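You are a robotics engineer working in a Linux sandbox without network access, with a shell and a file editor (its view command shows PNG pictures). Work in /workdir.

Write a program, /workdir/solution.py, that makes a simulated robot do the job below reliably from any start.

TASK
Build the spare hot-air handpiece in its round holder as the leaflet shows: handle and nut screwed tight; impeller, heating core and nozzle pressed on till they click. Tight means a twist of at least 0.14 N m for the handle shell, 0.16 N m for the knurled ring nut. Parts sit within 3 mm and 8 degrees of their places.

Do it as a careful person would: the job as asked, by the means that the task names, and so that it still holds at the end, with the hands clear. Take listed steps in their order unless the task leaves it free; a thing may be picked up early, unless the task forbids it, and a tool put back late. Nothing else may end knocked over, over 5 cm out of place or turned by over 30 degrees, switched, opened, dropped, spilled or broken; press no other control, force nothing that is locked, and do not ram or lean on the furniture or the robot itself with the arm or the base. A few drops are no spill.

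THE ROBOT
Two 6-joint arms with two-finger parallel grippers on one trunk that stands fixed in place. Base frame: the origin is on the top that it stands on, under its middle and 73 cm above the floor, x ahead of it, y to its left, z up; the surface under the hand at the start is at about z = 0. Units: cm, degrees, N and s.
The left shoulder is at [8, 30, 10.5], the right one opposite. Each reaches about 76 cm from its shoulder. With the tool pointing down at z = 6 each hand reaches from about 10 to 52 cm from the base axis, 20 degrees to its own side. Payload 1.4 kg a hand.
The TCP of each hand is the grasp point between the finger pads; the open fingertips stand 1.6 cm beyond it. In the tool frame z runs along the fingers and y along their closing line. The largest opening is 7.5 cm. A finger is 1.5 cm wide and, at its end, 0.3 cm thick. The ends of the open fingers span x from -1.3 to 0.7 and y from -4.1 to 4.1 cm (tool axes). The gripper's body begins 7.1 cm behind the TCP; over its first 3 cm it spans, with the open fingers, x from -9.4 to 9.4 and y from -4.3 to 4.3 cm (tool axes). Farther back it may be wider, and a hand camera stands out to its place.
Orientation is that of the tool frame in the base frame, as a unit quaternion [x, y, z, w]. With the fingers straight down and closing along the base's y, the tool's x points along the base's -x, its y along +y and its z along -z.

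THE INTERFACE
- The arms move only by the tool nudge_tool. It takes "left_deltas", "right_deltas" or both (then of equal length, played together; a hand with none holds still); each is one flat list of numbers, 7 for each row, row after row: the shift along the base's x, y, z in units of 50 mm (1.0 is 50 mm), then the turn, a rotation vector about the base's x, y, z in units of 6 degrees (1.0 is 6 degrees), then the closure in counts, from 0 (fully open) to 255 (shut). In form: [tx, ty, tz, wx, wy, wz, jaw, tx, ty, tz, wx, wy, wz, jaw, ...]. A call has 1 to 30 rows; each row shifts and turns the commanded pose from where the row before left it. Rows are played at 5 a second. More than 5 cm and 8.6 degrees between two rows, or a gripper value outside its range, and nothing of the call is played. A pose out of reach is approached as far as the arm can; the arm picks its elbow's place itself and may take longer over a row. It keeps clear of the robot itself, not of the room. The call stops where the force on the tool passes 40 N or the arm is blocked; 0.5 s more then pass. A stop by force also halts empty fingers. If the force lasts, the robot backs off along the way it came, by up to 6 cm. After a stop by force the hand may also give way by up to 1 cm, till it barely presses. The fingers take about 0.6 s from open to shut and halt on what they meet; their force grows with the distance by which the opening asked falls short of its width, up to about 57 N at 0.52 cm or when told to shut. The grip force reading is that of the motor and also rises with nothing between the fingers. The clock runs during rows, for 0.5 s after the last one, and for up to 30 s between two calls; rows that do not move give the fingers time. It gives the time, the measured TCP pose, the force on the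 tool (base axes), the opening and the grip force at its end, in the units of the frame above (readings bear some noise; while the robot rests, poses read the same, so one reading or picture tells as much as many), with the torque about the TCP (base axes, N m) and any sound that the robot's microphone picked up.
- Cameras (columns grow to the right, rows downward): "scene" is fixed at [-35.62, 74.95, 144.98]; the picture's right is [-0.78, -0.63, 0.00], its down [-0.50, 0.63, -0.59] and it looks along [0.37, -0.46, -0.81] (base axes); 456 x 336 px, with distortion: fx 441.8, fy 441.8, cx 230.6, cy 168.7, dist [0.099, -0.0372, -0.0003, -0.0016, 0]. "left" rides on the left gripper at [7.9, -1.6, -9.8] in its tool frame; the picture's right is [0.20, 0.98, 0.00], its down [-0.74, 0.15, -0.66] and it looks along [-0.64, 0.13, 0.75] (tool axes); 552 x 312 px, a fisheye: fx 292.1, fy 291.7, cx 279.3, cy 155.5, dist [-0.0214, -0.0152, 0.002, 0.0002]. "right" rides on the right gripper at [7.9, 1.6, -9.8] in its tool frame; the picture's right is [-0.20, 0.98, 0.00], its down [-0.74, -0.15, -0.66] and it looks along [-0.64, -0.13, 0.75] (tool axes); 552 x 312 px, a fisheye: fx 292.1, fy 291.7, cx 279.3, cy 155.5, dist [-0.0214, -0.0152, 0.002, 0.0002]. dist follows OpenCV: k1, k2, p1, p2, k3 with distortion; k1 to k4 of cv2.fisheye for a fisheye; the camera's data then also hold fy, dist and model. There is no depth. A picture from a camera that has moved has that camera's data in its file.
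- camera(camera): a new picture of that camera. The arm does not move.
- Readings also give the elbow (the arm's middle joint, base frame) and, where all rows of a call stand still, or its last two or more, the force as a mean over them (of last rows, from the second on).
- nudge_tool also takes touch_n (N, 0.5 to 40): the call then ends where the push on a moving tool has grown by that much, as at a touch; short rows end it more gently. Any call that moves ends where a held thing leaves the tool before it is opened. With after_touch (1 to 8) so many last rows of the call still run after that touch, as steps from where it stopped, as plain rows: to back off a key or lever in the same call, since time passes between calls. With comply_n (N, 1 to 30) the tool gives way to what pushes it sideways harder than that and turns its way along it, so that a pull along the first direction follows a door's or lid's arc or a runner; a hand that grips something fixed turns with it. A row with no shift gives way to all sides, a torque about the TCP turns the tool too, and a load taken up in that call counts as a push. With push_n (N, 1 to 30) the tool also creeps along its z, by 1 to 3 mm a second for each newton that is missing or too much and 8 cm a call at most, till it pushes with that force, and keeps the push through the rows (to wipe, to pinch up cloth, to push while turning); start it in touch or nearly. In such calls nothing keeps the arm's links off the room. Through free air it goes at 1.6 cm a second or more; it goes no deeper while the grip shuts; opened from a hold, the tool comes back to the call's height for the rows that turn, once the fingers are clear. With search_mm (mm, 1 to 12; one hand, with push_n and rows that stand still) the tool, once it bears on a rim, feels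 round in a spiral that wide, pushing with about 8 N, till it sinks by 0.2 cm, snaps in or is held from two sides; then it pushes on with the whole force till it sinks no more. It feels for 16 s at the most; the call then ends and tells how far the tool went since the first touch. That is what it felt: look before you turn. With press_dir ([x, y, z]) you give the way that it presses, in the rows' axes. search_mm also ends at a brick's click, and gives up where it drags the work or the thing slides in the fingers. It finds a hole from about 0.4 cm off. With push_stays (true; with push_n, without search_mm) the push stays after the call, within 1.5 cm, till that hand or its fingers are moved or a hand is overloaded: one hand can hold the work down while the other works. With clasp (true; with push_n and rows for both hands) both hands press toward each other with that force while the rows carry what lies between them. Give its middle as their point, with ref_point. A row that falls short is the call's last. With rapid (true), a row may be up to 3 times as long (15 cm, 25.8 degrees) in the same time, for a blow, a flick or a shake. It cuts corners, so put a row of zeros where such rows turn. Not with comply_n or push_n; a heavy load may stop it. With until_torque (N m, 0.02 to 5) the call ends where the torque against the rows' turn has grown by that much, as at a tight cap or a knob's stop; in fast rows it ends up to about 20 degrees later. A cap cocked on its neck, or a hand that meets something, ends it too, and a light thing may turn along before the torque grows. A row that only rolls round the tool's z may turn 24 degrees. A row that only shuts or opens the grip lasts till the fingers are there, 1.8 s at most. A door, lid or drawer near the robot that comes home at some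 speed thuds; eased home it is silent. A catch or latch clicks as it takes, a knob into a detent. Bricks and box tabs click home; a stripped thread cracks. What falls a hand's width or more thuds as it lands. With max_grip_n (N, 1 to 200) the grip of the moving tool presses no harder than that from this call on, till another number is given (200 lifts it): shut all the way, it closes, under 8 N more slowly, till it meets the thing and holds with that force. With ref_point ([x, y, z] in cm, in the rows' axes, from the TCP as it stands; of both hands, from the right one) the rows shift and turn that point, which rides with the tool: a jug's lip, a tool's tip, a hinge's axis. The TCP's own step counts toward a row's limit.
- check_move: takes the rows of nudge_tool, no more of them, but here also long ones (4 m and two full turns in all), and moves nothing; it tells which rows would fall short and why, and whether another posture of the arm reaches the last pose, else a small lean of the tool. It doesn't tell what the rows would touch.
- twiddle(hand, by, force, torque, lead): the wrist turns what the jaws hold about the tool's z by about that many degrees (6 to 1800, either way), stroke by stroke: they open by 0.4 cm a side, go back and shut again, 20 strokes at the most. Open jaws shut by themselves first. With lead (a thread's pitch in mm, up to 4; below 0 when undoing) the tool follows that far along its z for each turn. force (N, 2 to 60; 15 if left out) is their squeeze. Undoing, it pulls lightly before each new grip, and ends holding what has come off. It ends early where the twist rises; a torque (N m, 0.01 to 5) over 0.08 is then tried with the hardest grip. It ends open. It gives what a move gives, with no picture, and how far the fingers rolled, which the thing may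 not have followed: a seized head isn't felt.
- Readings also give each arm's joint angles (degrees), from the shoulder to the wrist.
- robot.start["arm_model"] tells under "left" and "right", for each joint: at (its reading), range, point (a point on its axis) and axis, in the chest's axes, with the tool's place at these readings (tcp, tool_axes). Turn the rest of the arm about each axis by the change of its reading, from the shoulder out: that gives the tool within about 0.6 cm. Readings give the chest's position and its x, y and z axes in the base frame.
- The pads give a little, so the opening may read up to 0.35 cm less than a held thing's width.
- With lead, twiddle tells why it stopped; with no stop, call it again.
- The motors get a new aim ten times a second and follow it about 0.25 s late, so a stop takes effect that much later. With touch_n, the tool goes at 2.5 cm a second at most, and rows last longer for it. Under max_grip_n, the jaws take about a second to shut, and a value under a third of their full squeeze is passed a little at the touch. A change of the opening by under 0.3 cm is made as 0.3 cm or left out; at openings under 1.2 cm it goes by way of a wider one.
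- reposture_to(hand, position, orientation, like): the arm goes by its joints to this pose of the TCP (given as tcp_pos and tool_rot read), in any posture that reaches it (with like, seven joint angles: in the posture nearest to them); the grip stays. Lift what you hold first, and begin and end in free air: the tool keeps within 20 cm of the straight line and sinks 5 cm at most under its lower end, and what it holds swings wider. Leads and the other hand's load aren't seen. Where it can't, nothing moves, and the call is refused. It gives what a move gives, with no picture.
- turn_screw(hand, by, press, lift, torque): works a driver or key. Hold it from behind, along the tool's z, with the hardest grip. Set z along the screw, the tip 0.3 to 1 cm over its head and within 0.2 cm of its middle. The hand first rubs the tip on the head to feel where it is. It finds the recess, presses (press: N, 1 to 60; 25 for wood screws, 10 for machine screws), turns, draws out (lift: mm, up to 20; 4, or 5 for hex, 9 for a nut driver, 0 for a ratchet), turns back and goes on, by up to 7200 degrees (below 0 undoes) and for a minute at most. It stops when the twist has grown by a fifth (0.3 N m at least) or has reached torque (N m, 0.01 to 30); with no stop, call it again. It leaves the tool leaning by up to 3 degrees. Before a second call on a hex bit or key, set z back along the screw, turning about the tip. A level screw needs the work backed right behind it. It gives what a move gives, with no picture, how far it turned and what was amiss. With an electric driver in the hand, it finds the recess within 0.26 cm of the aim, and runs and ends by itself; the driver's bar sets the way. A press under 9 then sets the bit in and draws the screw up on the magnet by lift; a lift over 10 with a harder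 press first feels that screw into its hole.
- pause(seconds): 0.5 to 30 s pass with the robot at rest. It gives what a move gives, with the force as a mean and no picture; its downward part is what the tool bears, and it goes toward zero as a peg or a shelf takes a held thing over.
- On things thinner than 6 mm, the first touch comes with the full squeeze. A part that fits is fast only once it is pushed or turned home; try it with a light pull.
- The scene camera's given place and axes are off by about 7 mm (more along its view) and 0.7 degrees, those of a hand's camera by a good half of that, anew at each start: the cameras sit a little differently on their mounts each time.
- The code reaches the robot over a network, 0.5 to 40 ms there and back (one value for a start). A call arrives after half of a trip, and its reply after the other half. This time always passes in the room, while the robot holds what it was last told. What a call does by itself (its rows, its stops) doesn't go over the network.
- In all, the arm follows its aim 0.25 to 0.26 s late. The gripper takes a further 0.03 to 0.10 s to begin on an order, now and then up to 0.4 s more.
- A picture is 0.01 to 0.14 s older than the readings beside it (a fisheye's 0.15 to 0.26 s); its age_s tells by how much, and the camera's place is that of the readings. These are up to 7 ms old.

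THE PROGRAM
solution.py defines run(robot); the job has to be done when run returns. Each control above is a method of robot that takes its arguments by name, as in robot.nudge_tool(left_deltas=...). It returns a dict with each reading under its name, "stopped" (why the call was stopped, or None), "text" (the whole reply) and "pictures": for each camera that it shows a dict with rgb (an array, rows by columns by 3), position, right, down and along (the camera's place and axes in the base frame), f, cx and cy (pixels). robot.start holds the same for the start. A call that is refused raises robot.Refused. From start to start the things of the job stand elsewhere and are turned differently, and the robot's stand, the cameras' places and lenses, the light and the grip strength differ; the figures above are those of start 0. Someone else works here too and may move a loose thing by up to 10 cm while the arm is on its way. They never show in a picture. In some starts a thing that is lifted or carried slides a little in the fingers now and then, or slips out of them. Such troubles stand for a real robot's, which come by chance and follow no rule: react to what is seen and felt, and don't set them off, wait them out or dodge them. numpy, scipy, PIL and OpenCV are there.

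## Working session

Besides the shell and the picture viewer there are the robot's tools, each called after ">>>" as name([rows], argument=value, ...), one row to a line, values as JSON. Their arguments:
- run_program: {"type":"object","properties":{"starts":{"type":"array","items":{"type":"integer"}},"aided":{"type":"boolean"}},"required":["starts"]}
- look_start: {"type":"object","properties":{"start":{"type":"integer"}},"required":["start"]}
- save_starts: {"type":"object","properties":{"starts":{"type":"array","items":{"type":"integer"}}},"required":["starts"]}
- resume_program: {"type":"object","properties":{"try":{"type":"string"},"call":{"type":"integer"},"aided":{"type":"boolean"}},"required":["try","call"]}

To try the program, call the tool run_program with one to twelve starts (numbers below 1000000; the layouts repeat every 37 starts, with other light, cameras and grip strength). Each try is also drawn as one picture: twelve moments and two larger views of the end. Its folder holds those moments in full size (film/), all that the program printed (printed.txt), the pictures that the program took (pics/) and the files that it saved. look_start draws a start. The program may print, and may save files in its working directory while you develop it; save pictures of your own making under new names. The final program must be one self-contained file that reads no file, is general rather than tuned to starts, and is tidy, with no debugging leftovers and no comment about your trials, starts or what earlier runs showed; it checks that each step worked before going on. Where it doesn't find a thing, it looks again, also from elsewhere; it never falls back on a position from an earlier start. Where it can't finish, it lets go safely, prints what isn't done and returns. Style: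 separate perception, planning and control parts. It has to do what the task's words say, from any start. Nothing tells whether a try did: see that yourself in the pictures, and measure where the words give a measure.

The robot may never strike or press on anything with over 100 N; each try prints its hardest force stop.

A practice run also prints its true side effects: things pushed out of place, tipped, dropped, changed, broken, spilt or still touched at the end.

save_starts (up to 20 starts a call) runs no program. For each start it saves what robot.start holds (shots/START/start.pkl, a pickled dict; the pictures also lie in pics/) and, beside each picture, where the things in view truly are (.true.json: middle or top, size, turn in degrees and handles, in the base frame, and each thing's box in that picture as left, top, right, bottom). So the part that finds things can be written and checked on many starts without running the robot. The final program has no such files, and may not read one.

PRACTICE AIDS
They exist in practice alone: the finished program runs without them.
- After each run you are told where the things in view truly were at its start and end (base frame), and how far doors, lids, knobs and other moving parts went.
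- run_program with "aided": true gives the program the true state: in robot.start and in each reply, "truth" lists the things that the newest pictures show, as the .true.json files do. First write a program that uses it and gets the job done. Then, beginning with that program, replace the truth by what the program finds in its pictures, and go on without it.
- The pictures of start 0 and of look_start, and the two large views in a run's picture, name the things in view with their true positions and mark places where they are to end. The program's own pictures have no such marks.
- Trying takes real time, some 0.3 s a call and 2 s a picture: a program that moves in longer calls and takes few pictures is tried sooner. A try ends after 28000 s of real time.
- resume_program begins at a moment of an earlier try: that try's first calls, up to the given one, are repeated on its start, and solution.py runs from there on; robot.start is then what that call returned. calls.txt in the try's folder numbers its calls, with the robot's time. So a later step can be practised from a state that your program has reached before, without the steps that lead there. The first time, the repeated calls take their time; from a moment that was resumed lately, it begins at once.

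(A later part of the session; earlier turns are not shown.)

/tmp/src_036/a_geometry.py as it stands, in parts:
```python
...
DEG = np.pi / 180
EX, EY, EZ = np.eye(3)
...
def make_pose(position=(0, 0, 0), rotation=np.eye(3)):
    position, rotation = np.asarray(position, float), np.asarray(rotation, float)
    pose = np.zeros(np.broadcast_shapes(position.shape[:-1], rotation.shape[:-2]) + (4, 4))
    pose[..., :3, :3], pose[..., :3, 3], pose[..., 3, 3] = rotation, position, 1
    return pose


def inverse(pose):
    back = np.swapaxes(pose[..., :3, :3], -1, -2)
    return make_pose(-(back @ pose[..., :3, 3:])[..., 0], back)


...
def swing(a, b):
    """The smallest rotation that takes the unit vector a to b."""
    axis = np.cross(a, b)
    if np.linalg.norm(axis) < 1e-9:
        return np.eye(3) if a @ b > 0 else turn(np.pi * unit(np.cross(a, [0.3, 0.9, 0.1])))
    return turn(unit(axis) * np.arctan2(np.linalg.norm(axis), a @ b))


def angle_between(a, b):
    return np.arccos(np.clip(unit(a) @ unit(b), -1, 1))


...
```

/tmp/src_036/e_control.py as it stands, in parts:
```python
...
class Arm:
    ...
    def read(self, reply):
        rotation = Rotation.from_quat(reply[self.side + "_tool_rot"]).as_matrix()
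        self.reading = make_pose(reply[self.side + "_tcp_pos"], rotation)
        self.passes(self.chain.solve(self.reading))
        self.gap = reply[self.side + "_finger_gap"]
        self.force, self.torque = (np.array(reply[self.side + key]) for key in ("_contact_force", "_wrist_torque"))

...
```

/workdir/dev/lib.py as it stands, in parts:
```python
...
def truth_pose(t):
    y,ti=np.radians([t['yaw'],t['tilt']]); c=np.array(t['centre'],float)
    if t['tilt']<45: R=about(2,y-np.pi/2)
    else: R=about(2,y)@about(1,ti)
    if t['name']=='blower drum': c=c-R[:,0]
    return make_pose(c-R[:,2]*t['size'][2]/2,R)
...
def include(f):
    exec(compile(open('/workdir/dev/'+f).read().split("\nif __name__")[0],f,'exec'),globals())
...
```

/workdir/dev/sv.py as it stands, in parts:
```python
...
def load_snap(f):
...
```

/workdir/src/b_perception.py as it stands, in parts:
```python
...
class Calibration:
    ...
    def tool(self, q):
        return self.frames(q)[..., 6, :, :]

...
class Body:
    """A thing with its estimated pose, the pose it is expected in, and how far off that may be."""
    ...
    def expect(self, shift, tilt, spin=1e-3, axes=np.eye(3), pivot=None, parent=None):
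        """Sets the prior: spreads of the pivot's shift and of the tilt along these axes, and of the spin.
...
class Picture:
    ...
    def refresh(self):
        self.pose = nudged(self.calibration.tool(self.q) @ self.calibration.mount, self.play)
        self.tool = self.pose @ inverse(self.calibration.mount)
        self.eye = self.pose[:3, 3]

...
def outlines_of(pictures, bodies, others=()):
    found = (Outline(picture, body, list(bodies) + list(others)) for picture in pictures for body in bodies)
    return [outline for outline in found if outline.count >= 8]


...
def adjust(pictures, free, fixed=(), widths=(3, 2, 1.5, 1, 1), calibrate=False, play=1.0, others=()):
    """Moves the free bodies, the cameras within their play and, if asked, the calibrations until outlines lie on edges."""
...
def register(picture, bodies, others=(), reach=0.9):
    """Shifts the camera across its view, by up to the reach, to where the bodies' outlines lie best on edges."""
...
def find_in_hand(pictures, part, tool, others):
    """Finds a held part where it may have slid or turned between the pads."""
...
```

```bash
cd /workdir; cat src/b_perception.py
```

```text
# ======================================================================================================================
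# Perception: pictures, the fit of outlines to their edges, and the arms' calibration
# ======================================================================================================================

class Calibration:
    """How an arm's true pose follows from its readings.

    The values: six joint offsets, a shift and a tilt of the base, the camera's seat, and four joints' sag per cm of lever.
    """

    USUAL = np.r_[np.zeros(10), -0.9 * DEG, np.zeros(6), np.array([0.005, 0.01, 0.035, 0.07]) * DEG]
    SPREAD = np.r_[np.full(6, 2.5 * DEG), np.full(3, 1.0), np.full(2, 0.7 * DEG), np.full(3, 0.3), np.full(3, 0.3 * DEG),
                   np.array([0.01, 0.015, 0.015, 0.04]) * DEG]
    HAND_MASS = np.array([-3.0, 0, -10])

    def __init__(self, chain, side):
        self.chain, self.side, self.values = chain, side, self.USUAL.copy()

    @property
    def footing(self):
        tilt = turn(np.r_[self.values[9:11], 0])
        return make_pose(self.chain.base - tilt @ self.chain.base + self.values[6:9], tilt)

    @property
    def mount(self):
        return nudged(CAMERA_MOUNT[self.side], self.values[11:17])

    def offsets(self, q):
        return self.values[:6] + np.r_[0, self.values[17:], 0] * self.chain.levers(q, self.HAND_MASS)

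    def frames(self, q):
        return self.footing @ self.chain.frames(q + self.offsets(q))

    def tool(self, q):
        return self.frames(q)[..., 6, :, :]

    def solve(self, pose):
        """The joint readings at which the tool truly has this pose."""
        q = self.chain.solve(inverse(self.footing) @ pose)
        return q - self.offsets(q - self.offsets(q))

    def jacobian(self, q, point):
        """The twist about a point that rides with the camera, for a change of each of the values."""
        frames = self.frames(q)
        axes = np.vstack([Chain.axes_of(frames), np.eye(3)[:2]])
        pivots = np.vstack([frames[:6, :3, 3], frames[[0, 0], :3, 3]])
        jacobian = np.zeros((6, len(self.values)))
        jacobian[:, [0, 1, 2, 3, 4, 5, 9, 10]] = np.vstack([np.cross(axes, point - pivots).T, axes.T])
        jacobian[:3, 6:9] = np.eye(3)
        jacobian[:3, 11:14] = jacobian[3:, 14:17] = frames[6, :3, :3]
        jacobian[:, 17:] = jacobian[:, 1:5] * self.chain.levers(q, self.HAND_MASS)[1:5]
        return jacobian


class Body:
    """A thing with its estimated pose, the pose it is expected in, and how far off that may be."""

    def __init__(self, name, pose):
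        self.name, self.shape, self.pose, self.doubt = name, SHAPES[name], pose, 0.1
        self.expect(0.1, 0.1 * DEG)

    @property
    def axis(self):
        return self.pose[:3, 2]

    @property
    def foot(self):
        return self.pose[:3, 3]

    @property
    def middle(self):
        return self.at(self.shape.height / 2)

    @property
    def bounds(self):
        extent = self.shape.span * np.sqrt(np.maximum(1 - self.axis ** 2, 0)) + self.shape.height / 2 * np.abs(self.axis)
        return self.middle - extent, self.middle + extent

    def at(self, height):
        return self.foot + self.axis * height

    def expect(self, shift, tilt, spin=1e-3, axes=np.eye(3), pivot=None, parent=None):
        """Sets the prior: spreads of the pivot's shift and of the tilt along these axes, and of the spin.

        With a parent (another body, or the picture of the hand that holds it) the expected pose rides with that.
        """
        self.parent, self.expected = parent, self.pose if parent is None else inverse(parent.pose) @ self.pose
        lever = np.zeros(3) if pivot is None else pivot - self.foot
        rows = np.zeros((7, 6))
        rows[:3] = np.hstack([axes.T, np.cross(lever, axes.T)]) / np.reshape(shift, (-1, 1))
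        rows[3:6, 3:] = axes.T @ (np.eye(3) - np.outer(self.axis, self.axis)) / np.reshape(tilt, (-1, 1))
        rows[6, 3:] = self.axis / spin
        self.stiffness = rows.T @ rows
        return self

    def add_prior(self, normal):
        terms, expected = [(self, np.eye(6))], self.expected
        if self.parent is not None:
            expected, carried = self.parent.pose @ expected, np.eye(6)
            carried[:3, 3:] = np.cross(self.foot - self.parent.pose[:3, 3], np.eye(3))
            terms.append((self.parent, -carried))
        normal.add(terms, twist_between(self.pose, expected), self.stiffness)

    def distance(self, points):
        return self.shape.distance(to_local(self.pose, points))


class Picture:
    """A hand camera's picture, with the arm's readings at that moment, and the other arm's (calibration, joints, opening).

    Its play is the twist by which the camera is off from where the calibration has it; bias is the play to be expected.
    """

    PLAY = np.r_[np.full(3, 0.05), np.full(3, 0.12 * DEG)]

    def __init__(self, data, calibration, gap, slack, bias, other_arm):
        self.calibration, self.gap, self.other_arm = calibration, gap, other_arm
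        self.rgb = data["rgb"]
        self.smooth = cv2.GaussianBlur(self.rgb.astype(np.uint16) * 256, (0, 0), 0.6)  # in 256ths of a level
        self.focal, self.centre = np.array([data["f"], data["fy"]]), np.array([data["cx"], data["cy"]])
        self.lens = np.r_[np.array(data["dist"])[::-1], 1]
        axes = Rotation.from_matrix(np.array([data["right"], data["down"], data["along"]]).T).as_matrix()
        self.q = calibration.chain.solve(make_pose(data["position"], axes) @ inverse(CAMERA_MOUNT[calibration.side])) + slack
        self.play = self.bias = bias
        self.refresh()

    def refresh(self):
        self.pose = nudged(self.calibration.tool(self.q) @ self.calibration.mount, self.play)
        self.tool = self.pose @ inverse(self.calibration.mount)
        self.eye = self.pose[:3, 3]

    def edges(self):
        return edge_field(self.smooth / np.float32(256), 1.2)

    def project(self, points, camera=None):
        p = to_local(self.pose if camera is None else camera, points)
        off_axis = np.hypot(p[..., 0], p[..., 1]) + 1e-9
        angle = np.minimum(np.arctan2(off_axis, p[..., 2]), 1.4)
        return p[..., :2] * (angle * np.polyval(self.lens, angle * angle) / off_axis)[..., None] * self.focal + self.centre

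    def rays(self, pixels):
        p = (pixels - self.centre) / self.focal
        bent = np.linalg.norm(p, axis=-1, keepdims=True) + 1e-9
        angle = bent
        for _ in range(6):
            angle = bent / np.polyval(self.lens, angle * angle)
        return np.concatenate([p / bent * np.sin(angle), np.cos(angle)], -1) @ self.pose[:3, :3].T

    def on_level(self, pixels, height):
        """Where the rays through these pixels meet a level plane."""
        rays = self.rays(pixels)
        return self.eye + rays * (height - self.eye[2]) / np.minimum(rays[..., 2:], -1e-3)

    def contains(self, pixels, border=3):
        size = np.array(self.rgb.shape[1::-1])
        inside = ((pixels > border) & (pixels < size - 1 - border)).all(-1)
        return inside & (np.linalg.norm(pixels - self.centre, axis=-1) < 1.0 * self.focal[0])

    def hidden_by_arms(self, points):
        calibration, q, gap = self.other_arm
        frames = calibration.frames(q)
        links = np.vstack([link_spheres(frames), link_spheres(self.calibration.frames(self.q))]) - self.eye
        along = np.clip(unit(points - self.eye) @ links.T, 0, np.linalg.norm(points - self.eye, axis=1, keepdims=True) - 3)
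        hidden = ((links ** 2).sum(1) - 2 * along * (unit(points - self.eye) @ links.T) + along ** 2 < 3.0 ** 2).any(1)
        hidden |= hand_hides(frames[6], gap, self.eye, points, 0.15, calibration.side)
        return hidden | hand_hides(self.tool, self.gap, self.eye, points, 0.08)

    def mask(self):
        """For every fourth pixel, 1 where the picture shows the room and 0 where it shows the robot or the lens's rim."""
        pixels = np.dstack(np.meshgrid(*[np.arange(1.5, size, 4) for size in self.rgb.shape[1::-1]]))
        hidden = self.hidden_by_arms(self.eye + 45 * self.rays(pixels.reshape(-1, 2))).reshape(pixels.shape[:2])
        return cv2.erode((self.contains(pixels, 2) & ~hidden).astype(np.float32), np.ones((2, 2)))

    def clear(self, pixels):
        return sample(self.mask, (pixels - 1.5) / 4)

    def colours(self, pixels):
        return sample(self.smooth, pixels) / np.float32(256)

    def edge_profile(self, pixels, normals, reach):
        """Steps along the normals and the contrast across them there; contrast along them counts against it."""
        steps = np.arange(-reach - 0.5, reach + 0.75, 0.5)
        along = normals[:, ::-1] * (-1, 1)
        left, middle, right = (self.colours((pixels + k * along)[:, None] + steps[:, None] * normals[:, None])
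                               for k in (-1, 0, 1))
        mean = (left + middle + right) / 3
        across = np.linalg.norm(mean[:, 2:] - mean[:, :-2], axis=2)
        lengthwise = np.linalg.norm(left - right, axis=2)[:, 1:-1] / 2
        scale = np.sqrt(mean[:, 1:-1].mean(2) + 25) / 2.2
        return steps[1:-1], across, np.maximum(across - lengthwise, 0) / scale

    def match(self, pixels, normals, width):
        """For each outline point, the distance to the likeliest edge along its normal, and that edge's worth (0 to 1)."""
        steps, across, contrast = self.edge_profile(pixels, normals, max(np.ceil(2 * width), 2))
        peak = (across[:, 1:-1] >= across[:, :-2]) & (across[:, 1:-1] > across[:, 2:])
        score = peak * (contrast / (contrast + 1.5))[:, 1:-1] * np.exp(-0.5 * (steps[1:-1] / width) ** 2)
        i, k = np.arange(len(pixels)), score.argmax(1) + 1
        a, b, c = across[i, k - 1], across[i, k], across[i, k + 1]
        distance = steps[k] + 0.5 * np.clip(0.5 * (a - c) / np.minimum(a - 2 * b + c, -1e-6), -0.5, 0.5)
        return distance, (score.max(1) > 0.01) * contrast[i, k] ** 2 / (contrast[i, k] ** 2 + 1)


def sample(image, pixels):
    """An image's values at a list, or a table, of places between its pixels."""
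    grid = (pixels if pixels.ndim == 3 else pixels[None]).astype(np.float32)
    values = cv2.remap(image, grid, None, cv2.INTER_LINEAR, borderMode=cv2.BORDER_REPLICATE)
    return values if pixels.ndim == 3 else values[0]


def hand_hides(tool, gap, eye, points, margin, whole_side=None):
    """Whether a hand stands between the eye and the points; with a side, its wrist and camera count too."""
    pieces = [(hull, tool @ frame, grow) for frame in finger_frames(gap)
              for hull, grow in ((FINGER_TIP, margin), (FINGER_ROOT, margin + 0.08))] + [(HAND_BODY, tool, margin + 0.2)]
    if whole_side:
        pieces += [(hull, tool, margin) for hull in (HAND_WRIST, CAMERA_STALK, CAMERA_HEAD[whole_side])]
    hidden = np.zeros(len(points), bool)
    for hull, pose, grow in pieces:
        hidden |= hull.hides(to_local(pose, eye), to_local(pose, points), grow)
    return hidden


class Outline:
    """The points of a body's outline that a picture should show."""

    def __init__(self, picture, body, others=()):
        self.picture, self.body = picture, body
        distance = np.linalg.norm(body.middle - picture.eye)
        reach = body.shape.reach / distance
        self.points = self.tangents = np.zeros((0, 3))
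        self.count = self.possible = 0
        if not picture.contains(picture.project(body.middle), -reach * 330) and reach < 0.3:
            if angle_between(body.middle - picture.eye, picture.pose[:3, 2]) > 1.0 + reach:
                return
        local, tangents = body.shape.outline(to_local(body.pose, picture.eye), max(0.2, distance / 75))
        points = to_world(body.pose, local)
        seen = picture.contains(picture.project(points))
        seen[seen] = ~picture.hidden_by_arms(points[seen])
        for other in others:
            span = reach + other.shape.reach / np.linalg.norm(other.middle - picture.eye)
            if other is not body and seen.any() and angle_between(other.middle - picture.eye, body.middle - picture.eye) < span:
                seen[seen] = ~other.shape.hides(to_local(other.pose, picture.eye), to_local(other.pose, points[seen]))
        self.points, self.tangents, self.count, self.possible = local[seen], tangents[seen], seen.sum(), len(seen)

    def place(self, pose=None):
        """The points in the base frame, their pixels, and the outline's normals in the picture."""
        pose = self.body.pose if pose is None else pose
        points = to_world(pose, self.points)
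        pixels = self.picture.project(points)
        along = unit(self.picture.project(to_world(pose, self.points + 0.01 * self.tangents)) - pixels)
        return points, pixels, along[..., ::-1] * (-1, 1)

    def beyond(self, radius):
        """Keeps only the points that are farther than this from the body's axis."""
        kept = np.hypot(*self.points[:, :2].T) > radius
        self.points, self.tangents, self.count = self.points[kept], self.tangents[kept], kept.sum()
        return self

    def fit(self, poses=None, shifts=0.0):
        """How well the outline lies on edges, summed over its points, for many poses or many shifts in the picture."""
        _, pixels, normals = self.place(poses)
        return (sample(self.picture.edges, pixels + shifts) * double_angle(normals)).sum((1, 2))

    def support(self):
        """The share of the outline that lies on edges."""
        distance, worth = self.picture.match(*self.place()[1:], 1.0)
        return float(np.mean(worth * np.exp(-(distance / 1.2) ** 2)))


def outlines_of(pictures, bodies, others=()):
    found = (Outline(picture, body, list(bodies) + list(others)) for picture in pictures for body in bodies)
    return [outline for outline in found if outline.count >= 8]


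def slopes(picture, points, pixels, normals, camera=None):
    """How far each outline point moves along its normal (pixels) for a shift of one cm along each axis."""
    return np.stack([((picture.project(points + 1e-3 * e, camera) - pixels) * normals).sum(1) for e in np.eye(3)], 1) * 1e3


def finger_outline(gap, eye):
    """Points and tangents, in tool axes, on the edges of the fingers that stand out against the background."""
    points, tangents = [], []
    for frame in finger_frames(gap):
        inward = -to_local(frame, eye)[1]
        kinds = ["outer"] + ["far"] * bool(inward > 0.6) + ["near"] * bool(inward < -0.3)
        for a, b in (np.array(edge) for kind in kinds for edge in FINGER_EDGES[kind]):
            share = np.linspace(0.1, 0.85, int(np.linalg.norm(b - a) * 3) + 1)[:, None]
            points.append(to_world(frame, a + share * (b - a)))
            tangents.append(np.tile(frame[:3, :3] @ unit(b - a), (len(share), 1)))
    return np.vstack(points), np.vstack(tangents)


class Normal:
    """The normal equations of one least-squares step, over blocks of unknowns that belong to objects."""

    def __init__(self, blocks):
        self.slots, size = {}, 0
        for owner, length in blocks:
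            self.slots[id(owner)], size = np.arange(size, size + length), size + length
        self.matrix, self.vector = np.zeros((size, size)), np.zeros(size)

    def add(self, terms, residual, weight, doubt=None):
        """Adds equations; doubt is how the residuals may all be off together, by one unknown of unit spread."""
        terms = [(self.slots[id(owner)], jacobian) for owner, jacobian in terms if id(owner) in self.slots]
        if terms:
            slots, jacobian = np.concatenate([t[0] for t in terms]), np.hstack([t[1] for t in terms])
            weighted = jacobian.T @ weight if weight.ndim == 2 else jacobian.T * weight
            if doubt is not None:
                weighted = weighted - np.outer(weighted @ doubt, weight * doubt) / (1 + weight @ doubt ** 2)
            self.matrix[np.ix_(slots, slots)] += weighted @ jacobian
            self.vector[slots] += weighted @ residual

    def solve(self):
        step = np.linalg.solve(self.matrix, self.vector)
        return lambda owner: step[self.slots[id(owner)]]

    def covariance(self, owner):
        slots = self.slots[id(owner)]
        return np.linalg.inv(self.matrix)[np.ix_(slots, slots)]


def edge_weight(distance, worth, width):
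    """The weight of an edge point; neighbours along an outline share much of their error."""
    return worth / (1 + (distance / (0.6 * width)) ** 2) / (0.7 * width) ** 2


SIZE_DOUBT = 0.015


def adjust(pictures, free, fixed=(), widths=(3, 2, 1.5, 1, 1), calibrate=False, play=1.0, others=()):
    """Moves the free bodies, the cameras within their play and, if asked, the calibrations until outlines lie on edges."""
    calibrations = list({id(p.calibration): p.calibration for p in pictures}.values()) if calibrate else []
    bodies, normal, outlines = list(free) + list(fixed), None, []
    for n, width in enumerate(widths):
        if n % 2 == 0:
            outlines = outlines_of(pictures, bodies, others)
        normal = Normal([(c, len(c.values)) for c in calibrations] + [(x, 6) for x in list(free) + list(pictures) * (play > 0)])
        for outline in outlines:
            picture, body = outline.picture, outline.body
            points, pixels, normals = outline.place()
            distance, worth = picture.match(pixels, normals, width)
            slope = slopes(picture, points, pixels, normals)
            by_camera = -np.hstack([slope, np.cross(points - picture.eye, slope)])
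            terms = [(body, np.hstack([slope, np.cross(points - body.foot, slope)])), (picture, by_camera)]
            if calibrate:
                terms.append((picture.calibration, by_camera @ picture.calibration.jacobian(picture.q, picture.eye)))
            normal.add(terms, distance, edge_weight(distance, worth, width), SIZE_DOUBT * slope @ (body.middle - picture.eye))
        for picture in pictures if calibrate else ():
            add_finger_edges(normal, picture, min(width, 2), 3 / len(pictures))
        apply_step(normal, pictures, free, calibrations, play)
    return normal


def register(picture, bodies, others=(), reach=0.9):
    """Shifts the camera across its view, by up to the reach, to where the bodies' outlines lie best on edges."""
    outlines = outlines_of([picture], bodies, others)
    if outlines:
        shifts = box_corners(*[np.linspace(-reach, reach, 31)] * 2, [0])
        scales = [picture.focal / np.linalg.norm(outline.place()[0] - picture.eye, axis=1, keepdims=True) for outline in outlines]
        fit = sum(outline.fit(shifts=-shifts[:, None, :2] * scale) for outline, scale in zip(outlines, scales))
        worth = fit / (sum(outline.count for outline in outlines) + 40) - 0.12 * (shifts ** 2).sum(1)
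        picture.play = picture.play + np.r_[picture.pose[:3, :3] @ shifts[worth.argmax()], 0, 0, 0]
        picture.refresh()


def best_pose(pictures, body, poses, penalty=0.0, others=()):
    """Moves the body to the one of these poses in which its outline lies best on edges."""
    outlines = outlines_of(pictures, [body], others)
    if outlines:
        fit = np.average([outline.fit(poses) / outline.count for outline in outlines], 0,
                         [outline.count / (outline.count + 40) for outline in outlines])
        body.pose = poses[(fit - penalty).argmax()]


def find_in_hand(pictures, part, tool, others):
    """Finds a held part where it may have slid or turned between the pads."""
    for reach, stride in ((1.2, 0.2), (0.2, 0.05)):
        pivot = part.at(to_local(part.pose, to_world(tool, 0.8 * EZ))[0, 2])
        lever = np.linalg.norm(pivot - part.middle) + part.shape.reach
        spans = 2 * reach, min(reach, 0.6), stride * round(reach * lever / stride / 3)
        along, across, swung = box_corners(*[np.arange(-span, span + stride / 2, stride) for span in spans]).T
        moves = make_pose(pivot + along[:, None] * part.axis + across[:, None] * np.cross(tool[:3, 1], part.axis),
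                          turn(swung[:, None] / lever * tool[:3, 1])) @ make_pose(-pivot)
        slid = np.sqrt(along ** 2 + across ** 2 + (swung / 2) ** 2)
        best_pose(pictures, part, moves @ part.pose, 0.1 * np.log1p(slid), others)


def find_along(sight, own, picture, part, others):
    """Moves a held part, and with it the camera of its own hand, along a line of sight to where a picture shows it."""
    start = part.foot
    best_pose([picture], part, shifted(part.pose, np.arange(-1.2, 1.21, 0.04)[:, None] * sight), others=others)
    own.play = own.bias = own.play + np.r_[part.foot - start, 0, 0, 0]
    own.refresh()


def add_finger_edges(normal, picture, width, share):
    mount = picture.calibration.mount
    points, tangents = finger_outline(picture.gap, mount[:3, 3])
    pixels = picture.project(points, mount)
    normals = unit(picture.project(points + 0.01 * tangents, mount) - pixels)[:, ::-1] * (-1, 1)
    distance, worth = picture.match(pixels, normals, width)
    slope = slopes(picture, points, pixels, normals, mount)
    jacobian = np.zeros((len(points), len(picture.calibration.values)))
    jacobian[:, 11:17] = -np.hstack([slope, np.cross(points - mount[:3, 3], slope)])
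    normal.add([(picture.calibration, jacobian)], distance, share * edge_weight(distance, worth, width))


def apply_step(normal, pictures, free, calibrations, play):
    """Adds the priors to the normal equations, solves them and moves everything by the result."""
    for calibration in calibrations:
        normal.add([(calibration, np.eye(len(calibration.values)))], calibration.USUAL - calibration.values,
                   calibration.SPREAD ** -2.0)
    for picture in pictures if play else ():
        normal.add([(picture, np.eye(6))], picture.bias - picture.play, (play * Picture.PLAY) ** -2.0)
    for body in free:
        body.add_prior(normal)
    step = normal.solve()
    for calibration in calibrations:
        calibration.values = calibration.values + step(calibration)
    for picture in pictures:
        picture.play = picture.play + (step(picture) if play else 0)
        picture.refresh()
    for body in free:
        body.pose = nudged(body.pose, step(body))


def find_camera_seat(pictures):
    """A first value for the camera's seat on the hand: where the fingers' edges lie in all of these pictures."""
    calibration = pictures[0].calibration
    field = sum(edge_field(picture.smooth / np.float32(256), 1.5) for picture in pictures) / len(pictures)
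    nominal = CAMERA_MOUNT[calibration.side]
    points, tangents = finger_outline(pictures[0].gap, nominal[:3, 3])
    best = np.zeros(3)
    for span in (0.9, 0.15):
        shifts = best + box_corners(*[np.linspace(-span, span, 19)] * 3)
        pixels = pictures[0].project(points - shifts[:, None], nominal)
        along = unit(pictures[0].project(points - shifts[:, None] + 0.01 * tangents, nominal) - pixels)
        best = shifts[(sample(field, pixels) * double_angle(along[..., ::-1] * (-1, 1))).sum((1, 2)).argmax()]
    calibration.values[11:14] = best
    for picture in pictures:
        picture.refresh()


def double_angle(normals):
    return np.stack([normals[..., 0] ** 2 - normals[..., 1] ** 2, 2 * normals[..., 0] * normals[..., 1]], -1)


def edge_field(image, blur):
    """Per pixel, the direction across the local edge as a doubled angle, with a length of 0 (flat) to 1 (a clear edge)."""
    gx, gy = cv2.Sobel(image, -1, 1, 0) / 8, cv2.Sobel(image, -1, 0, 1) / 8
    xx, xy, yy = (gx * gx).sum(2), (gx * gy).sum(2), (gy * gy).sum(2)
    field = np.dstack([xx - yy, 2 * xy]) / (xx + yy + 0.25 * (image.mean(2) + 25))[..., None]
    return cv2.GaussianBlur(field, (0, 0), blur) if blur else field
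```

```bash
cd /workdir; cat dev/t21.py dev/t27.py dev/sv.py; cat dev/mk.py dev/full.py; cat dev/sum.py
```

```text
exec(open('/workdir/dev/lib.py').read()); include('sv.py')
MODE=['old']
new_best=best_pose
def best_pose(pictures, body, poses, penalty=0.0, others=()):
    if MODE[0]=='new': return new_best(pictures,body,poses,penalty,others)
    penalty=penalty*5/8
    outlines = outlines_of(pictures, [body], others)
    if outlines:
        if MODE[0]=='old': fit = np.mean([outline.fit(poses) / outline.count for outline in outlines], 0)
        elif MODE[0]=='sum': fit = sum(o.fit(poses) for o in outlines) / (sum(o.count for o in outlines)+20)
        elif MODE[0]=='w': fit = np.mean([outline.fit(poses) / (outline.count+40) for outline in outlines], 0)
        body.pose = poses[(fit - penalty).argmax()]
        CNT[:]=[o.count for o in outlines]
CNT=[]
def run(f,mode,grip=None):
    MODE[0]=mode
    st,cal,pics,W=load_snap(f); pics=pics[:2]; n=st['body'][0]; own=pics[0]
    if grip is None: grip=st['arms'][own.calibration.side][4]
    for p in pics: p.play=np.zeros(6); p.refresh()
    holder,*stack=W.built.values(); part=Body(n,own.tool@inverse(grip))
    for p in pics: register(p,[holder]+stack,[part])
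    part.pose=own.tool@inverse(grip); find_in_hand(pics,part,own.tool,stack)
    if n=='drum': find_stub(pics,part,stack)
    part.expect([0.15, 0.03, 0.15], [0.7 * DEG, 3 * DEG, 0.7 * DEG], 2 * DEG if n == "drum" else 1e-3, own.tool[:3, :3], own.tool[:3, 3], own)
    adjust(pics,[part]+stack,[holder,*W.loose.values()],(2,1.5,1,1),play=2)
    g=W.built[[s for s in STEPS if s.name==n][0].guide]; T=st['truth']
    if g.name=='holder': return None
    tp,tg=truth_pose(T[n]),truth_pose(T['drum'])
    e=(part.middle-to_world(tp,part.shape.height/2*EZ)[0])-(g.foot-tg[:3,3])*(1,1,0)
    return e*10,np.degrees(angle_between(part.axis,tp[:3,2])),list(CNT)
if __name__=='__main__':
    R=[]
    for d in sorted(glob.glob('runs/03[56]_start*'))[int(sys.argv[1])::2]:
        prev=None
        for f in sorted(glob.glob(d+'/s*_meas*.pkl')):
            st=pickle.load(open(f,'rb')); n=st['body'][0]; side=st['pics'][0]['side']
            grip=prev[2] if prev and prev[:2]==(n,side) else None
            prev=(n,side,st['arms'][side][4])
            r=[run(f,m,grip) for m in ('old','w','new')]
            if r[0] is None: continue
            R.append([np.linalg.norm(x[0]) for x in r])
            if max(np.linalg.norm(r[0][0]-x[0]) for x in r)>0.8: print(f[9:],[int(c) for c in r[0][2]],*['%s %.1f |'%(x[0].round(1),x[1]) for x in r],flush=True)
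    print(len(R),np.percentile(R,[50,80,95,100],axis=0))
# simulated slides: start from a grip that is off by a slide along gravity
exec(open('/workdir/dev/lib.py').read()); include('sv.py')
rng=np.random.default_rng(int(sys.argv[1])); R=[]
for d in sorted(glob.glob('runs/036_start*'))[int(sys.argv[1])::2]:
    prev=None
    for f in sorted(glob.glob(d+'/s*_meas*.pkl')):
        n=f.split('_')[-1][:-4]
        if n==prev: continue
        prev=n
        st,cal,pics,W=load_snap(f); pics=pics[:2]; own=pics[0]; true=st['body'][1]; out=[]
        for slide in (0,rng.uniform(1.0,2.3)):
            for p in pics: p.play=np.zeros(6); p.refresh()
            grip=st['arms'][own.calibration.side][4]; ref=own.tool@inverse(grip)
            holder,*stack=W.built.values(); part=Body(n,shifted(ref,slide*EZ)); g=inverse(part.pose)@own.tool
            for p in pics: register(p,[holder]+stack,[part])
            part.pose=own.tool@inverse(g); find_in_hand(pics,part,own.tool,stack)
            out.append(np.linalg.norm(part.middle-Body(n,own.tool@inverse(grip)).middle))
        R.append(out)
        if max(out)>0.3: print(f[9:],'slide %.1f'%slide,np.round(out,2),flush=True)
print(len(R),np.percentile(R,[50,90,100],axis=0).T)
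def load_survey(k):
    f=sorted(glob.glob('/workdir/runs/*_start%d/sv.pkl'%k))[-1]; S=pickle.load(open(f,'rb'))
    cal={s:Calibration(Chain(S['model'][s],np.array([0,0,S['chest'][2]])),s) for s in SIDES}
    pics=[];T={}
    for d in S['D']:
        p=dict(d['pic']); p['rgb']=cv2.imdecode(p['rgb'],1); o=SIDES[d['side']=='left']
        pics.append(Picture(p,cal[d['side']],d['gap'],d["slack"],np.zeros(6),(cal[o],*d['other'])))
        T.update({t['name']:t for t in d['truth']})
    return cal,pics,T
KS=[0,1,2,3,4,5,7,8,10,12,14,16]
def true_bodies(T):
    B=[Body(SHORT[n],truth_pose(t)).expect([.04,.04,.01 if t['tilt']<45 else .05],(0.01 if t['tilt']<45 else 0.5)*DEG) for n,t in T.items() if n in SHORT]
    c=T['scrap tray']['centre']
    return B+[Body('holder',make_pose((c[0]+6.5,c[1]+40.5,0),about(2,np.pi))).expect([.3,.3,.01],.01*DEG,2*DEG)]
def load_ref(k):
    cal,pics,T=load_survey(k); v,pl,poses=pickle.load(open('/workdir/dev/ref%d.pkl'%k,'rb'))
    for s in SIDES: cal[s].values=v[s]
    for p,x in zip(pics,pl): p.play=x; p.refresh()
    return cal,pics,{n:Body(n,p) for n,p in poses.items()}
def cal_error(pics,ref,B):
    """per picture: error (cm) of where the parts seem to be, and after removing the common rigid part"""
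    A=[];Bp=[]
    for p,r in zip(pics,ref):
        X=np.array([b.middle for b in B.values()]); u=r.project(X); ok=r.contains(u)&(np.linalg.norm(X-r.eye,axis=1)<45)
        for x,uu in zip(X[ok],u[ok]): A.append(p.on_level(uu,x[2])); Bp.append(x)
    A,Bp=np.array(A),np.array(Bp); M=np.c_[Bp[:,:2],np.ones(len(A))]; fit=M@np.linalg.lstsq(M,A[:,:2],rcond=None)[0]
    e=np.linalg.norm(A[:,:2]-fit,axis=1)
    return 'abs %.2f rel med %.2f p90 %.2f max %.2f'%(np.linalg.norm(A-Bp,axis=1).mean(),np.median(e),np.percentile(e,90),e.max())
def load_snap(f):
    st=pickle.load(open(sorted(glob.glob(f))[0],'rb'))
    cal={s:Calibration(Chain(st['model'][s],np.array([0,0,st['chest'][2]])),s) for s in SIDES}
    for s in SIDES: cal[s].values=st['arms'][s][0]
    pics=[]
    for d in st.get('pics',[]):
        p=Picture.__new__(Picture); p.calibration=cal[d['side']]; p.gap=d['gap']; p.other_arm=(cal[SIDES[d['side']=='left']],*d['other']); p.rgb=cv2.imdecode(d['rgb'],1)
        p.smooth=cv2.GaussianBlur(p.rgb.astype(np.uint16)*256,(0,0),0.6); p.focal,p.centre,p.lens,p.q,p.play=d['focal'],d['centre'],d['lens'],d["q"],d["play"]; p.bias=np.zeros(6); p.refresh(); pics.append(p)
    W=World(); W.loose={n:on_bench(Body(n,p),0.2) for n,p in st['loose'].items()}
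    for n,p in st['built'].items():
        if n=='holder': W.built[n]=on_bench(Body(n,p))
        else: W.build([s for s in STEPS if s.name==n][0],p[2,3]).pose=p
    W.fixtures=[Block(p,h) for p,h in st['fix']]+neighbours(W)
    return st,cal,pics,W
# usage: mk.py main.py [state.pkl]  -> builds solution.py for development
import sys,glob,pickle,numpy as np
src=''.join(open(f).read() for f in sorted(glob.glob('/workdir/src/[a-f]_*.py')))
lib=open('/workdir/dev/lib.py').read(); lib=lib[lib.index('LONG='):lib.index('def include')]
aid=open('/workdir/dev/aid.py').read().replace('#LIB',lib)
def plain(x):
    if isinstance(x,np.ndarray): return x.tolist()
    if isinstance(x,dict): return {k:plain(v) for k,v in x.items()}
    if isinstance(x,(list,tuple)): return [plain(v) for v in x]
    if isinstance(x,np.generic): return x.item()
    return x
st='STATE=%r\n'%(plain({k:v for k,v in pickle.load(open(sys.argv[2],'rb')).items() if k not in('pics','model','truth')}) if len(sys.argv)>2 else None)
open('/workdir/solution.py','w').write(src+aid+st+open(sys.argv[1]).read())
def run(robot):
    job=Job(Spy(robot))
    try:
        if STATE:
            load_state(job,STATE); job.survey=lambda: job.recover()
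            do=job.do; done=list(job.done); job.done=[]
            job.do=lambda step: None if step.name in done else do(step)
        job.run()
    except Exception:
        log('CRASH',traceback.format_exc()); snapshot(job,'crash')
    log('END',job.done[-1:],len(job.done),'t=%.0f w=%.0f'%(job.rig.robot.last['t'],time.time()-T0))
import sys,re,glob
for d in sorted(glob.glob('/workdir/runs/%s_start*'%sys.argv[1]),key=lambda d:int(d.split('start')[1])):
    L=open(d+'/log.txt').read().split('\n'); out=[]
    for l in L:
        w=l.split(' ',3)
        if 'SETBACK' in l: out.append('%s:%s'%(w[0],re.sub(r" @.*",'',w[3][8:])))
        elif 'TRUTH-MOVED' in l: out.append('%s:MOVED %s'%(w[0],l.split('MOVED')[1].split()[0]))
        elif 'CRASH' in l or 'note failed' in l: out.append('CRASH')
        elif '[call' in l and re.search('thud|crack|blocked|leant|its limit|out of reach',l): out.append('%s:%s'%(l.split()[1],re.search(r'thud|crack|blocked|leant|its limit at \d+|out of reach',l).group(0)))
    print(d.split('start')[1],[l for l in L if l.startswith('END')],'; '.join(out)[:int(sys.argv[2]) if len(sys.argv)>2 else 420])
```

```bash
cd /workdir; export OMP_NUM_THREADS=1 OPENBLAS_NUM_THREADS=1; cat dev/lib.py; ls runs/037_start41/*mica*; cat > dev/t28.py <<'E'
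exec(open('/workdir/dev/lib.py').read()); include('sv.py')
f=sys.argv[1]
st,cal,pics,W=load_snap(f); pics=pics[:2]; n=st['body'][0]; own=pics[0]
T=st['truth']; tp=truth_pose(T[n]); 
grip=st['arms'][own.calibration.side][4]
print('fit tilt',np.degrees(angle_between((own.tool@inverse(grip))[:3,2],EZ)),'true',np.degrees(angle_between(tp[:3,2],EZ)))
# undo the swing about the tool
p=own.tool@inverse(grip); R=swing(p[:3,2],tp[:3,2]); piv=own.tool[:3,3]
p0=make_pose(piv,R)@make_pose(-piv)@p
for p_ in pics: p_.play=np.zeros(6); p_.refresh()
holder,*stack=W.built.values(); part=Body(n,p0); g=inverse(p0)@own.tool
for p_ in pics: register(p_,[holder]+stack,[part])
part.pose=own.tool@inverse(g); print([ (o.count,o.possible) for o in outlines_of(pics,[part],stack)])
find_in_hand(pics,part,own.tool,stack)
print('now tilt',np.degrees(angle_between(part.axis,tp[:3,2])), (part.foot-p0[:3,3]).round(2))
part.expect([0.15, 0.03, 0.15], [0.7 * DEG, 3 * DEG, 0.7 * DEG], 1e-3, own.tool[:3, :3], own.tool[:3, 3], own)
adjust(pics,[part]+stack,[holder,*W.loose.values()],(2,1.5,1,1),play=2)
print('after adjust',np.degrees(angle_between(part.axis,tp[:3,2])), (part.foot-p0[:3,3]).round(2))
E
python dev/t28.py runs/037_start41/s0548_meas_mica.pkl; grep -n "mica" runs/037_start41/log.txt | head -12 | cut -c1-260
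```

```text
import glob, pickle, sys
for _f in sorted(glob.glob('/workdir/src/[a-e]_*.py')): exec(compile(open(_f).read(),_f,'exec'))
np.set_printoptions(precision=2,suppress=True,linewidth=200)
LONG={'drum':'blower drum','motor':'blower motor','damper':'yellow damper ring','impeller':'white impeller','handle':'handle shell','sleeve':'blue grip sleeve','trim':'red trim ring','core':'ceramic heating core','mica':'mica sleeve','barrel':'steel barrel','insulator':'orange insulating ring','nut':'knurled ring nut','guard':'perforated heat guard','nozzle':'brass nozzle'}
SHORT={v:k for k,v in LONG.items()}
def truth_pose(t):
    y,ti=np.radians([t['yaw'],t['tilt']]); c=np.array(t['centre'],float)
    if t['tilt']<45: R=about(2,y-np.pi/2)
    else: R=about(2,y)@about(1,ti)
    if t['name']=='blower drum': c=c-R[:,0]
    return make_pose(c-R[:,2]*t['size'][2]/2,R)
def grid(ims,nc):
    h=max(i.shape[0] for i in ims); w=max(i.shape[1] for i in ims)
    ims=[np.pad(i,((0,h-i.shape[0]),(0,w-i.shape[1]),(0,0))) for i in ims]
    while len(ims)%nc: ims.append(np.zeros_like(ims[0]))
    return np.vstack([np.hstack(ims[i:i+nc]) for i in range(0,len(ims),nc)])
def draw(pic,bodies,sc=1.5,around=None,size=300,half=None,gamma=0.75,text=None,others=()):
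    if around is None: M=np.array([[-sc,0,551*sc],[0,-sc,311*sc]]); wh=(int(552*sc),int(312*sc))
    else:
        uv=pic.project(around); sc=size/2/(half*292/np.linalg.norm(around-pic.eye)); M=np.array([[-sc,0,uv[0]*sc+size/2],[0,-sc,uv[1]*sc+size/2]]); wh=(size,size)
    im=cv2.warpAffine((255*(pic.rgb[...,::-1]/255.)**gamma).astype('u1'),M,wh,flags=cv2.INTER_CUBIC)
    for k,o in enumerate(outlines_of([pic],bodies,others)):
        col=(255,0,255) if o.body is bodies[0] else (255,255,0)
        for u in o.place()[1]: cv2.circle(im,tuple(((M[:,:2]@u+M[:,2])*16).astype(int)),12,col,-1,cv2.LINE_AA,4)
    if text: cv2.putText(im,text,(3,14),0,0.5,(0,255,255),1)
    return im
def include(f):
    exec(compile(open('/workdir/dev/'+f).read().split("\nif __name__")[0],f,'exec'),globals())
def plot(series,w=500,h=220,title='',x=None):
    im=np.full((h,w,3),255,'u1'); S=[np.asarray(s,float) for s in series]
    lo=min(np.nanmin(s) for s in S); hi=max(np.nanmax(s) for s in S)+1e-9
    cols=[(0,0,220),(0,150,0),(220,0,0),(0,150,200),(150,0,150),(100,100,100)]
    Y=lambda v:h-10-(v-lo)/(hi-lo)*(h-30)
    cv2.line(im,(0,int(Y(0))),(w,int(Y(0))),(200,200,200))
    for s,c in zip(S,cols*3):
        xx=np.arange(len(s)) if x is None else np.asarray(x)
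        P=np.c_[5+(xx-xx.min())/(np.ptp(xx)+1e-9)*(w-10),Y(s)]
        cv2.polylines(im,[(P*16).astype('i4')],False,c,1,cv2.LINE_AA,4)
    cv2.putText(im,'%s [%.2f, %.2f]'%(title,lo,hi),(3,13),0,0.45,(0,0,0),1); return im
runs/037_start41/s0538_take_mica.pkl
runs/037_start41/s0548_meas_mica.pkl
runs/037_start41/s0558_meas_mica.pkl
runs/037_start41/s0573_meas_mica.pkl
runs/037_start41/s0590_meas_mica.pkl
runs/037_start41/s0607_meas_mica.pkl
runs/037_start41/s0623_meas_mica.pkl
runs/037_start41/s0639_meas_mica.pkl
runs/037_start41/s0655_meas_mica.pkl
runs/037_start41/s0669_meas_mica.pkl
runs/037_start41/s0699_take_mica.pkl
runs/037_start41/s0716_meas_mica.pkl
runs/037_start41/s0724_meas_mica.pkl
runs/037_start41/s0742_HEIG_mica.pkl
runs/037_start41/s0742_done_mica.pkl
runs/037_start41/v0538_take_mica.jpg
runs/037_start41/v0548_meas_mica.jpg
runs/037_start41/v0558_meas_mica.jpg
runs/037_start41/v0573_meas_mica.jpg
runs/037_start41/v0590_meas_mica.jpg
runs/037_start41/v0607_meas_mica.jpg
runs/037_start41/v0623_meas_mica.jpg
runs/037_start41/v0639_meas_mica.jpg
runs/037_start41/v0655_meas_mica.jpg
runs/037_start41/v0669_meas_mica.jpg
runs/037_start41/v0699_take_mica.jpg
runs/037_start41/v0716_meas_mica.jpg
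runs/037_start41/v0724_meas_mica.jpg
runs/037_start41/v0742_HEIG_mica.jpg
fit tilt 10.163165905118039 true 0.00011459665254114654
[(np.int64(72), 120), (np.int64(14), 36)]
now tilt 9.319195898486843 [-0.38 -0.15 -0.04]
after adjust 10.048855648290594 [-0.44 -0.15 -0.02]
2:    guard z 0.01 tilt 0.0/0 err [-4.   0.1  0.1] | barrel z 0.01 tilt 0.1/0 err [-4.5 -1.7  0.1] | impeller z -0.00 tilt 0.0/0 err [-1.8 -0.7 -0. ] | mica z 0.00 tilt 0.1/0 err [-4.7 -0.8  0. ] | sleeve z 0.01 tilt 0.2/0 err [-2.7  1.7  0.1] | damper z -0.01
124:535 t=827 w=1142 PLAN mica cost 4.8 left early 0.0 skew 0 from [15. 21.  3.] tool [ 0.43  0.25 -0.87] -> [ 0.48  0.13 -0.87] to [33. 34. 17.]
125:538 t=832 w=1144 take mica z 0.01 tilt 0.0/0 err [-3.1  1.   0.1] moved [ 1.6  0.8  0.   0.  -0.   0. ] worth 0.69
128:548 t=851 w=1155 measure mica z 23.87 tilt 10.2/0 err [-1.7  0.8  1.3] | rel [5.1 3. ] sup [0.73 0.63 0.56 0.61] play [0.1 0.2]
130:558 t=860 w=1161 measure mica z 22.87 tilt 0.5/10 err [-1.2  0.3  1.7] | rel [ 0.8 -0.9] sup [0.73 0.68 0.56 0.6 ] play [0.  0.2]
134:573 t=876 w=1175 measure mica z 23.02 tilt 0.5/10 err [-1.4  0.7  2.2] | rel [-0.5 -0.9] sup [0.73 0.71 0.57 0.64 0.36 0.73] play [0.1 0.2 0.3]
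137:590 t=894 w=1191 measure mica z 22.10 tilt 0.6/10 err [-3.  -0.3  2. ] | rel [1.5 0.1] sup [0.7  0.67 0.5  0.69] play [0.2 0.3]
140:607 t=910 w=1209 measure mica z 22.34 tilt 0.5/9 err [-2.2 -0.2  2.4] | rel [0.5 0. ] sup [0.7  0.66 0.44 0.7 ] play [0.2 0.3]
144:623 t=930 w=1230 measure mica z 22.09 tilt 1.2/8 err [-2.6 -0.5  1.9] | rel [1.  0.3] sup [0.79 0.64 0.45 0.77 0.66 0.7 ] play [0.1 0.3 0.2]
147:639 t=945 w=1246 measure mica z 22.23 tilt 0.6/9 err [-2.8 -0.7  2.3] | rel [1.9 1.1] sup [0.8  0.67 0.67 0.7 ] play [0.1 0.1]
150:655 t=960 w=1261 measure mica z 22.28 tilt 0.5/9 err [-3.4 -1.2  0.8] | rel [1.1 0.3] sup [0.79 0.65 0.74 0.62] play [0.2 0.1]
154:669 t=978 w=1279 measure mica z 22.20 tilt 0.8/9 err [-1.6  0.   1. ] | rel [0.5 0.2] sup [0.76 0.61 0.77 0.67 0.64 0.74] play [0.2 0.2 0.3]
```

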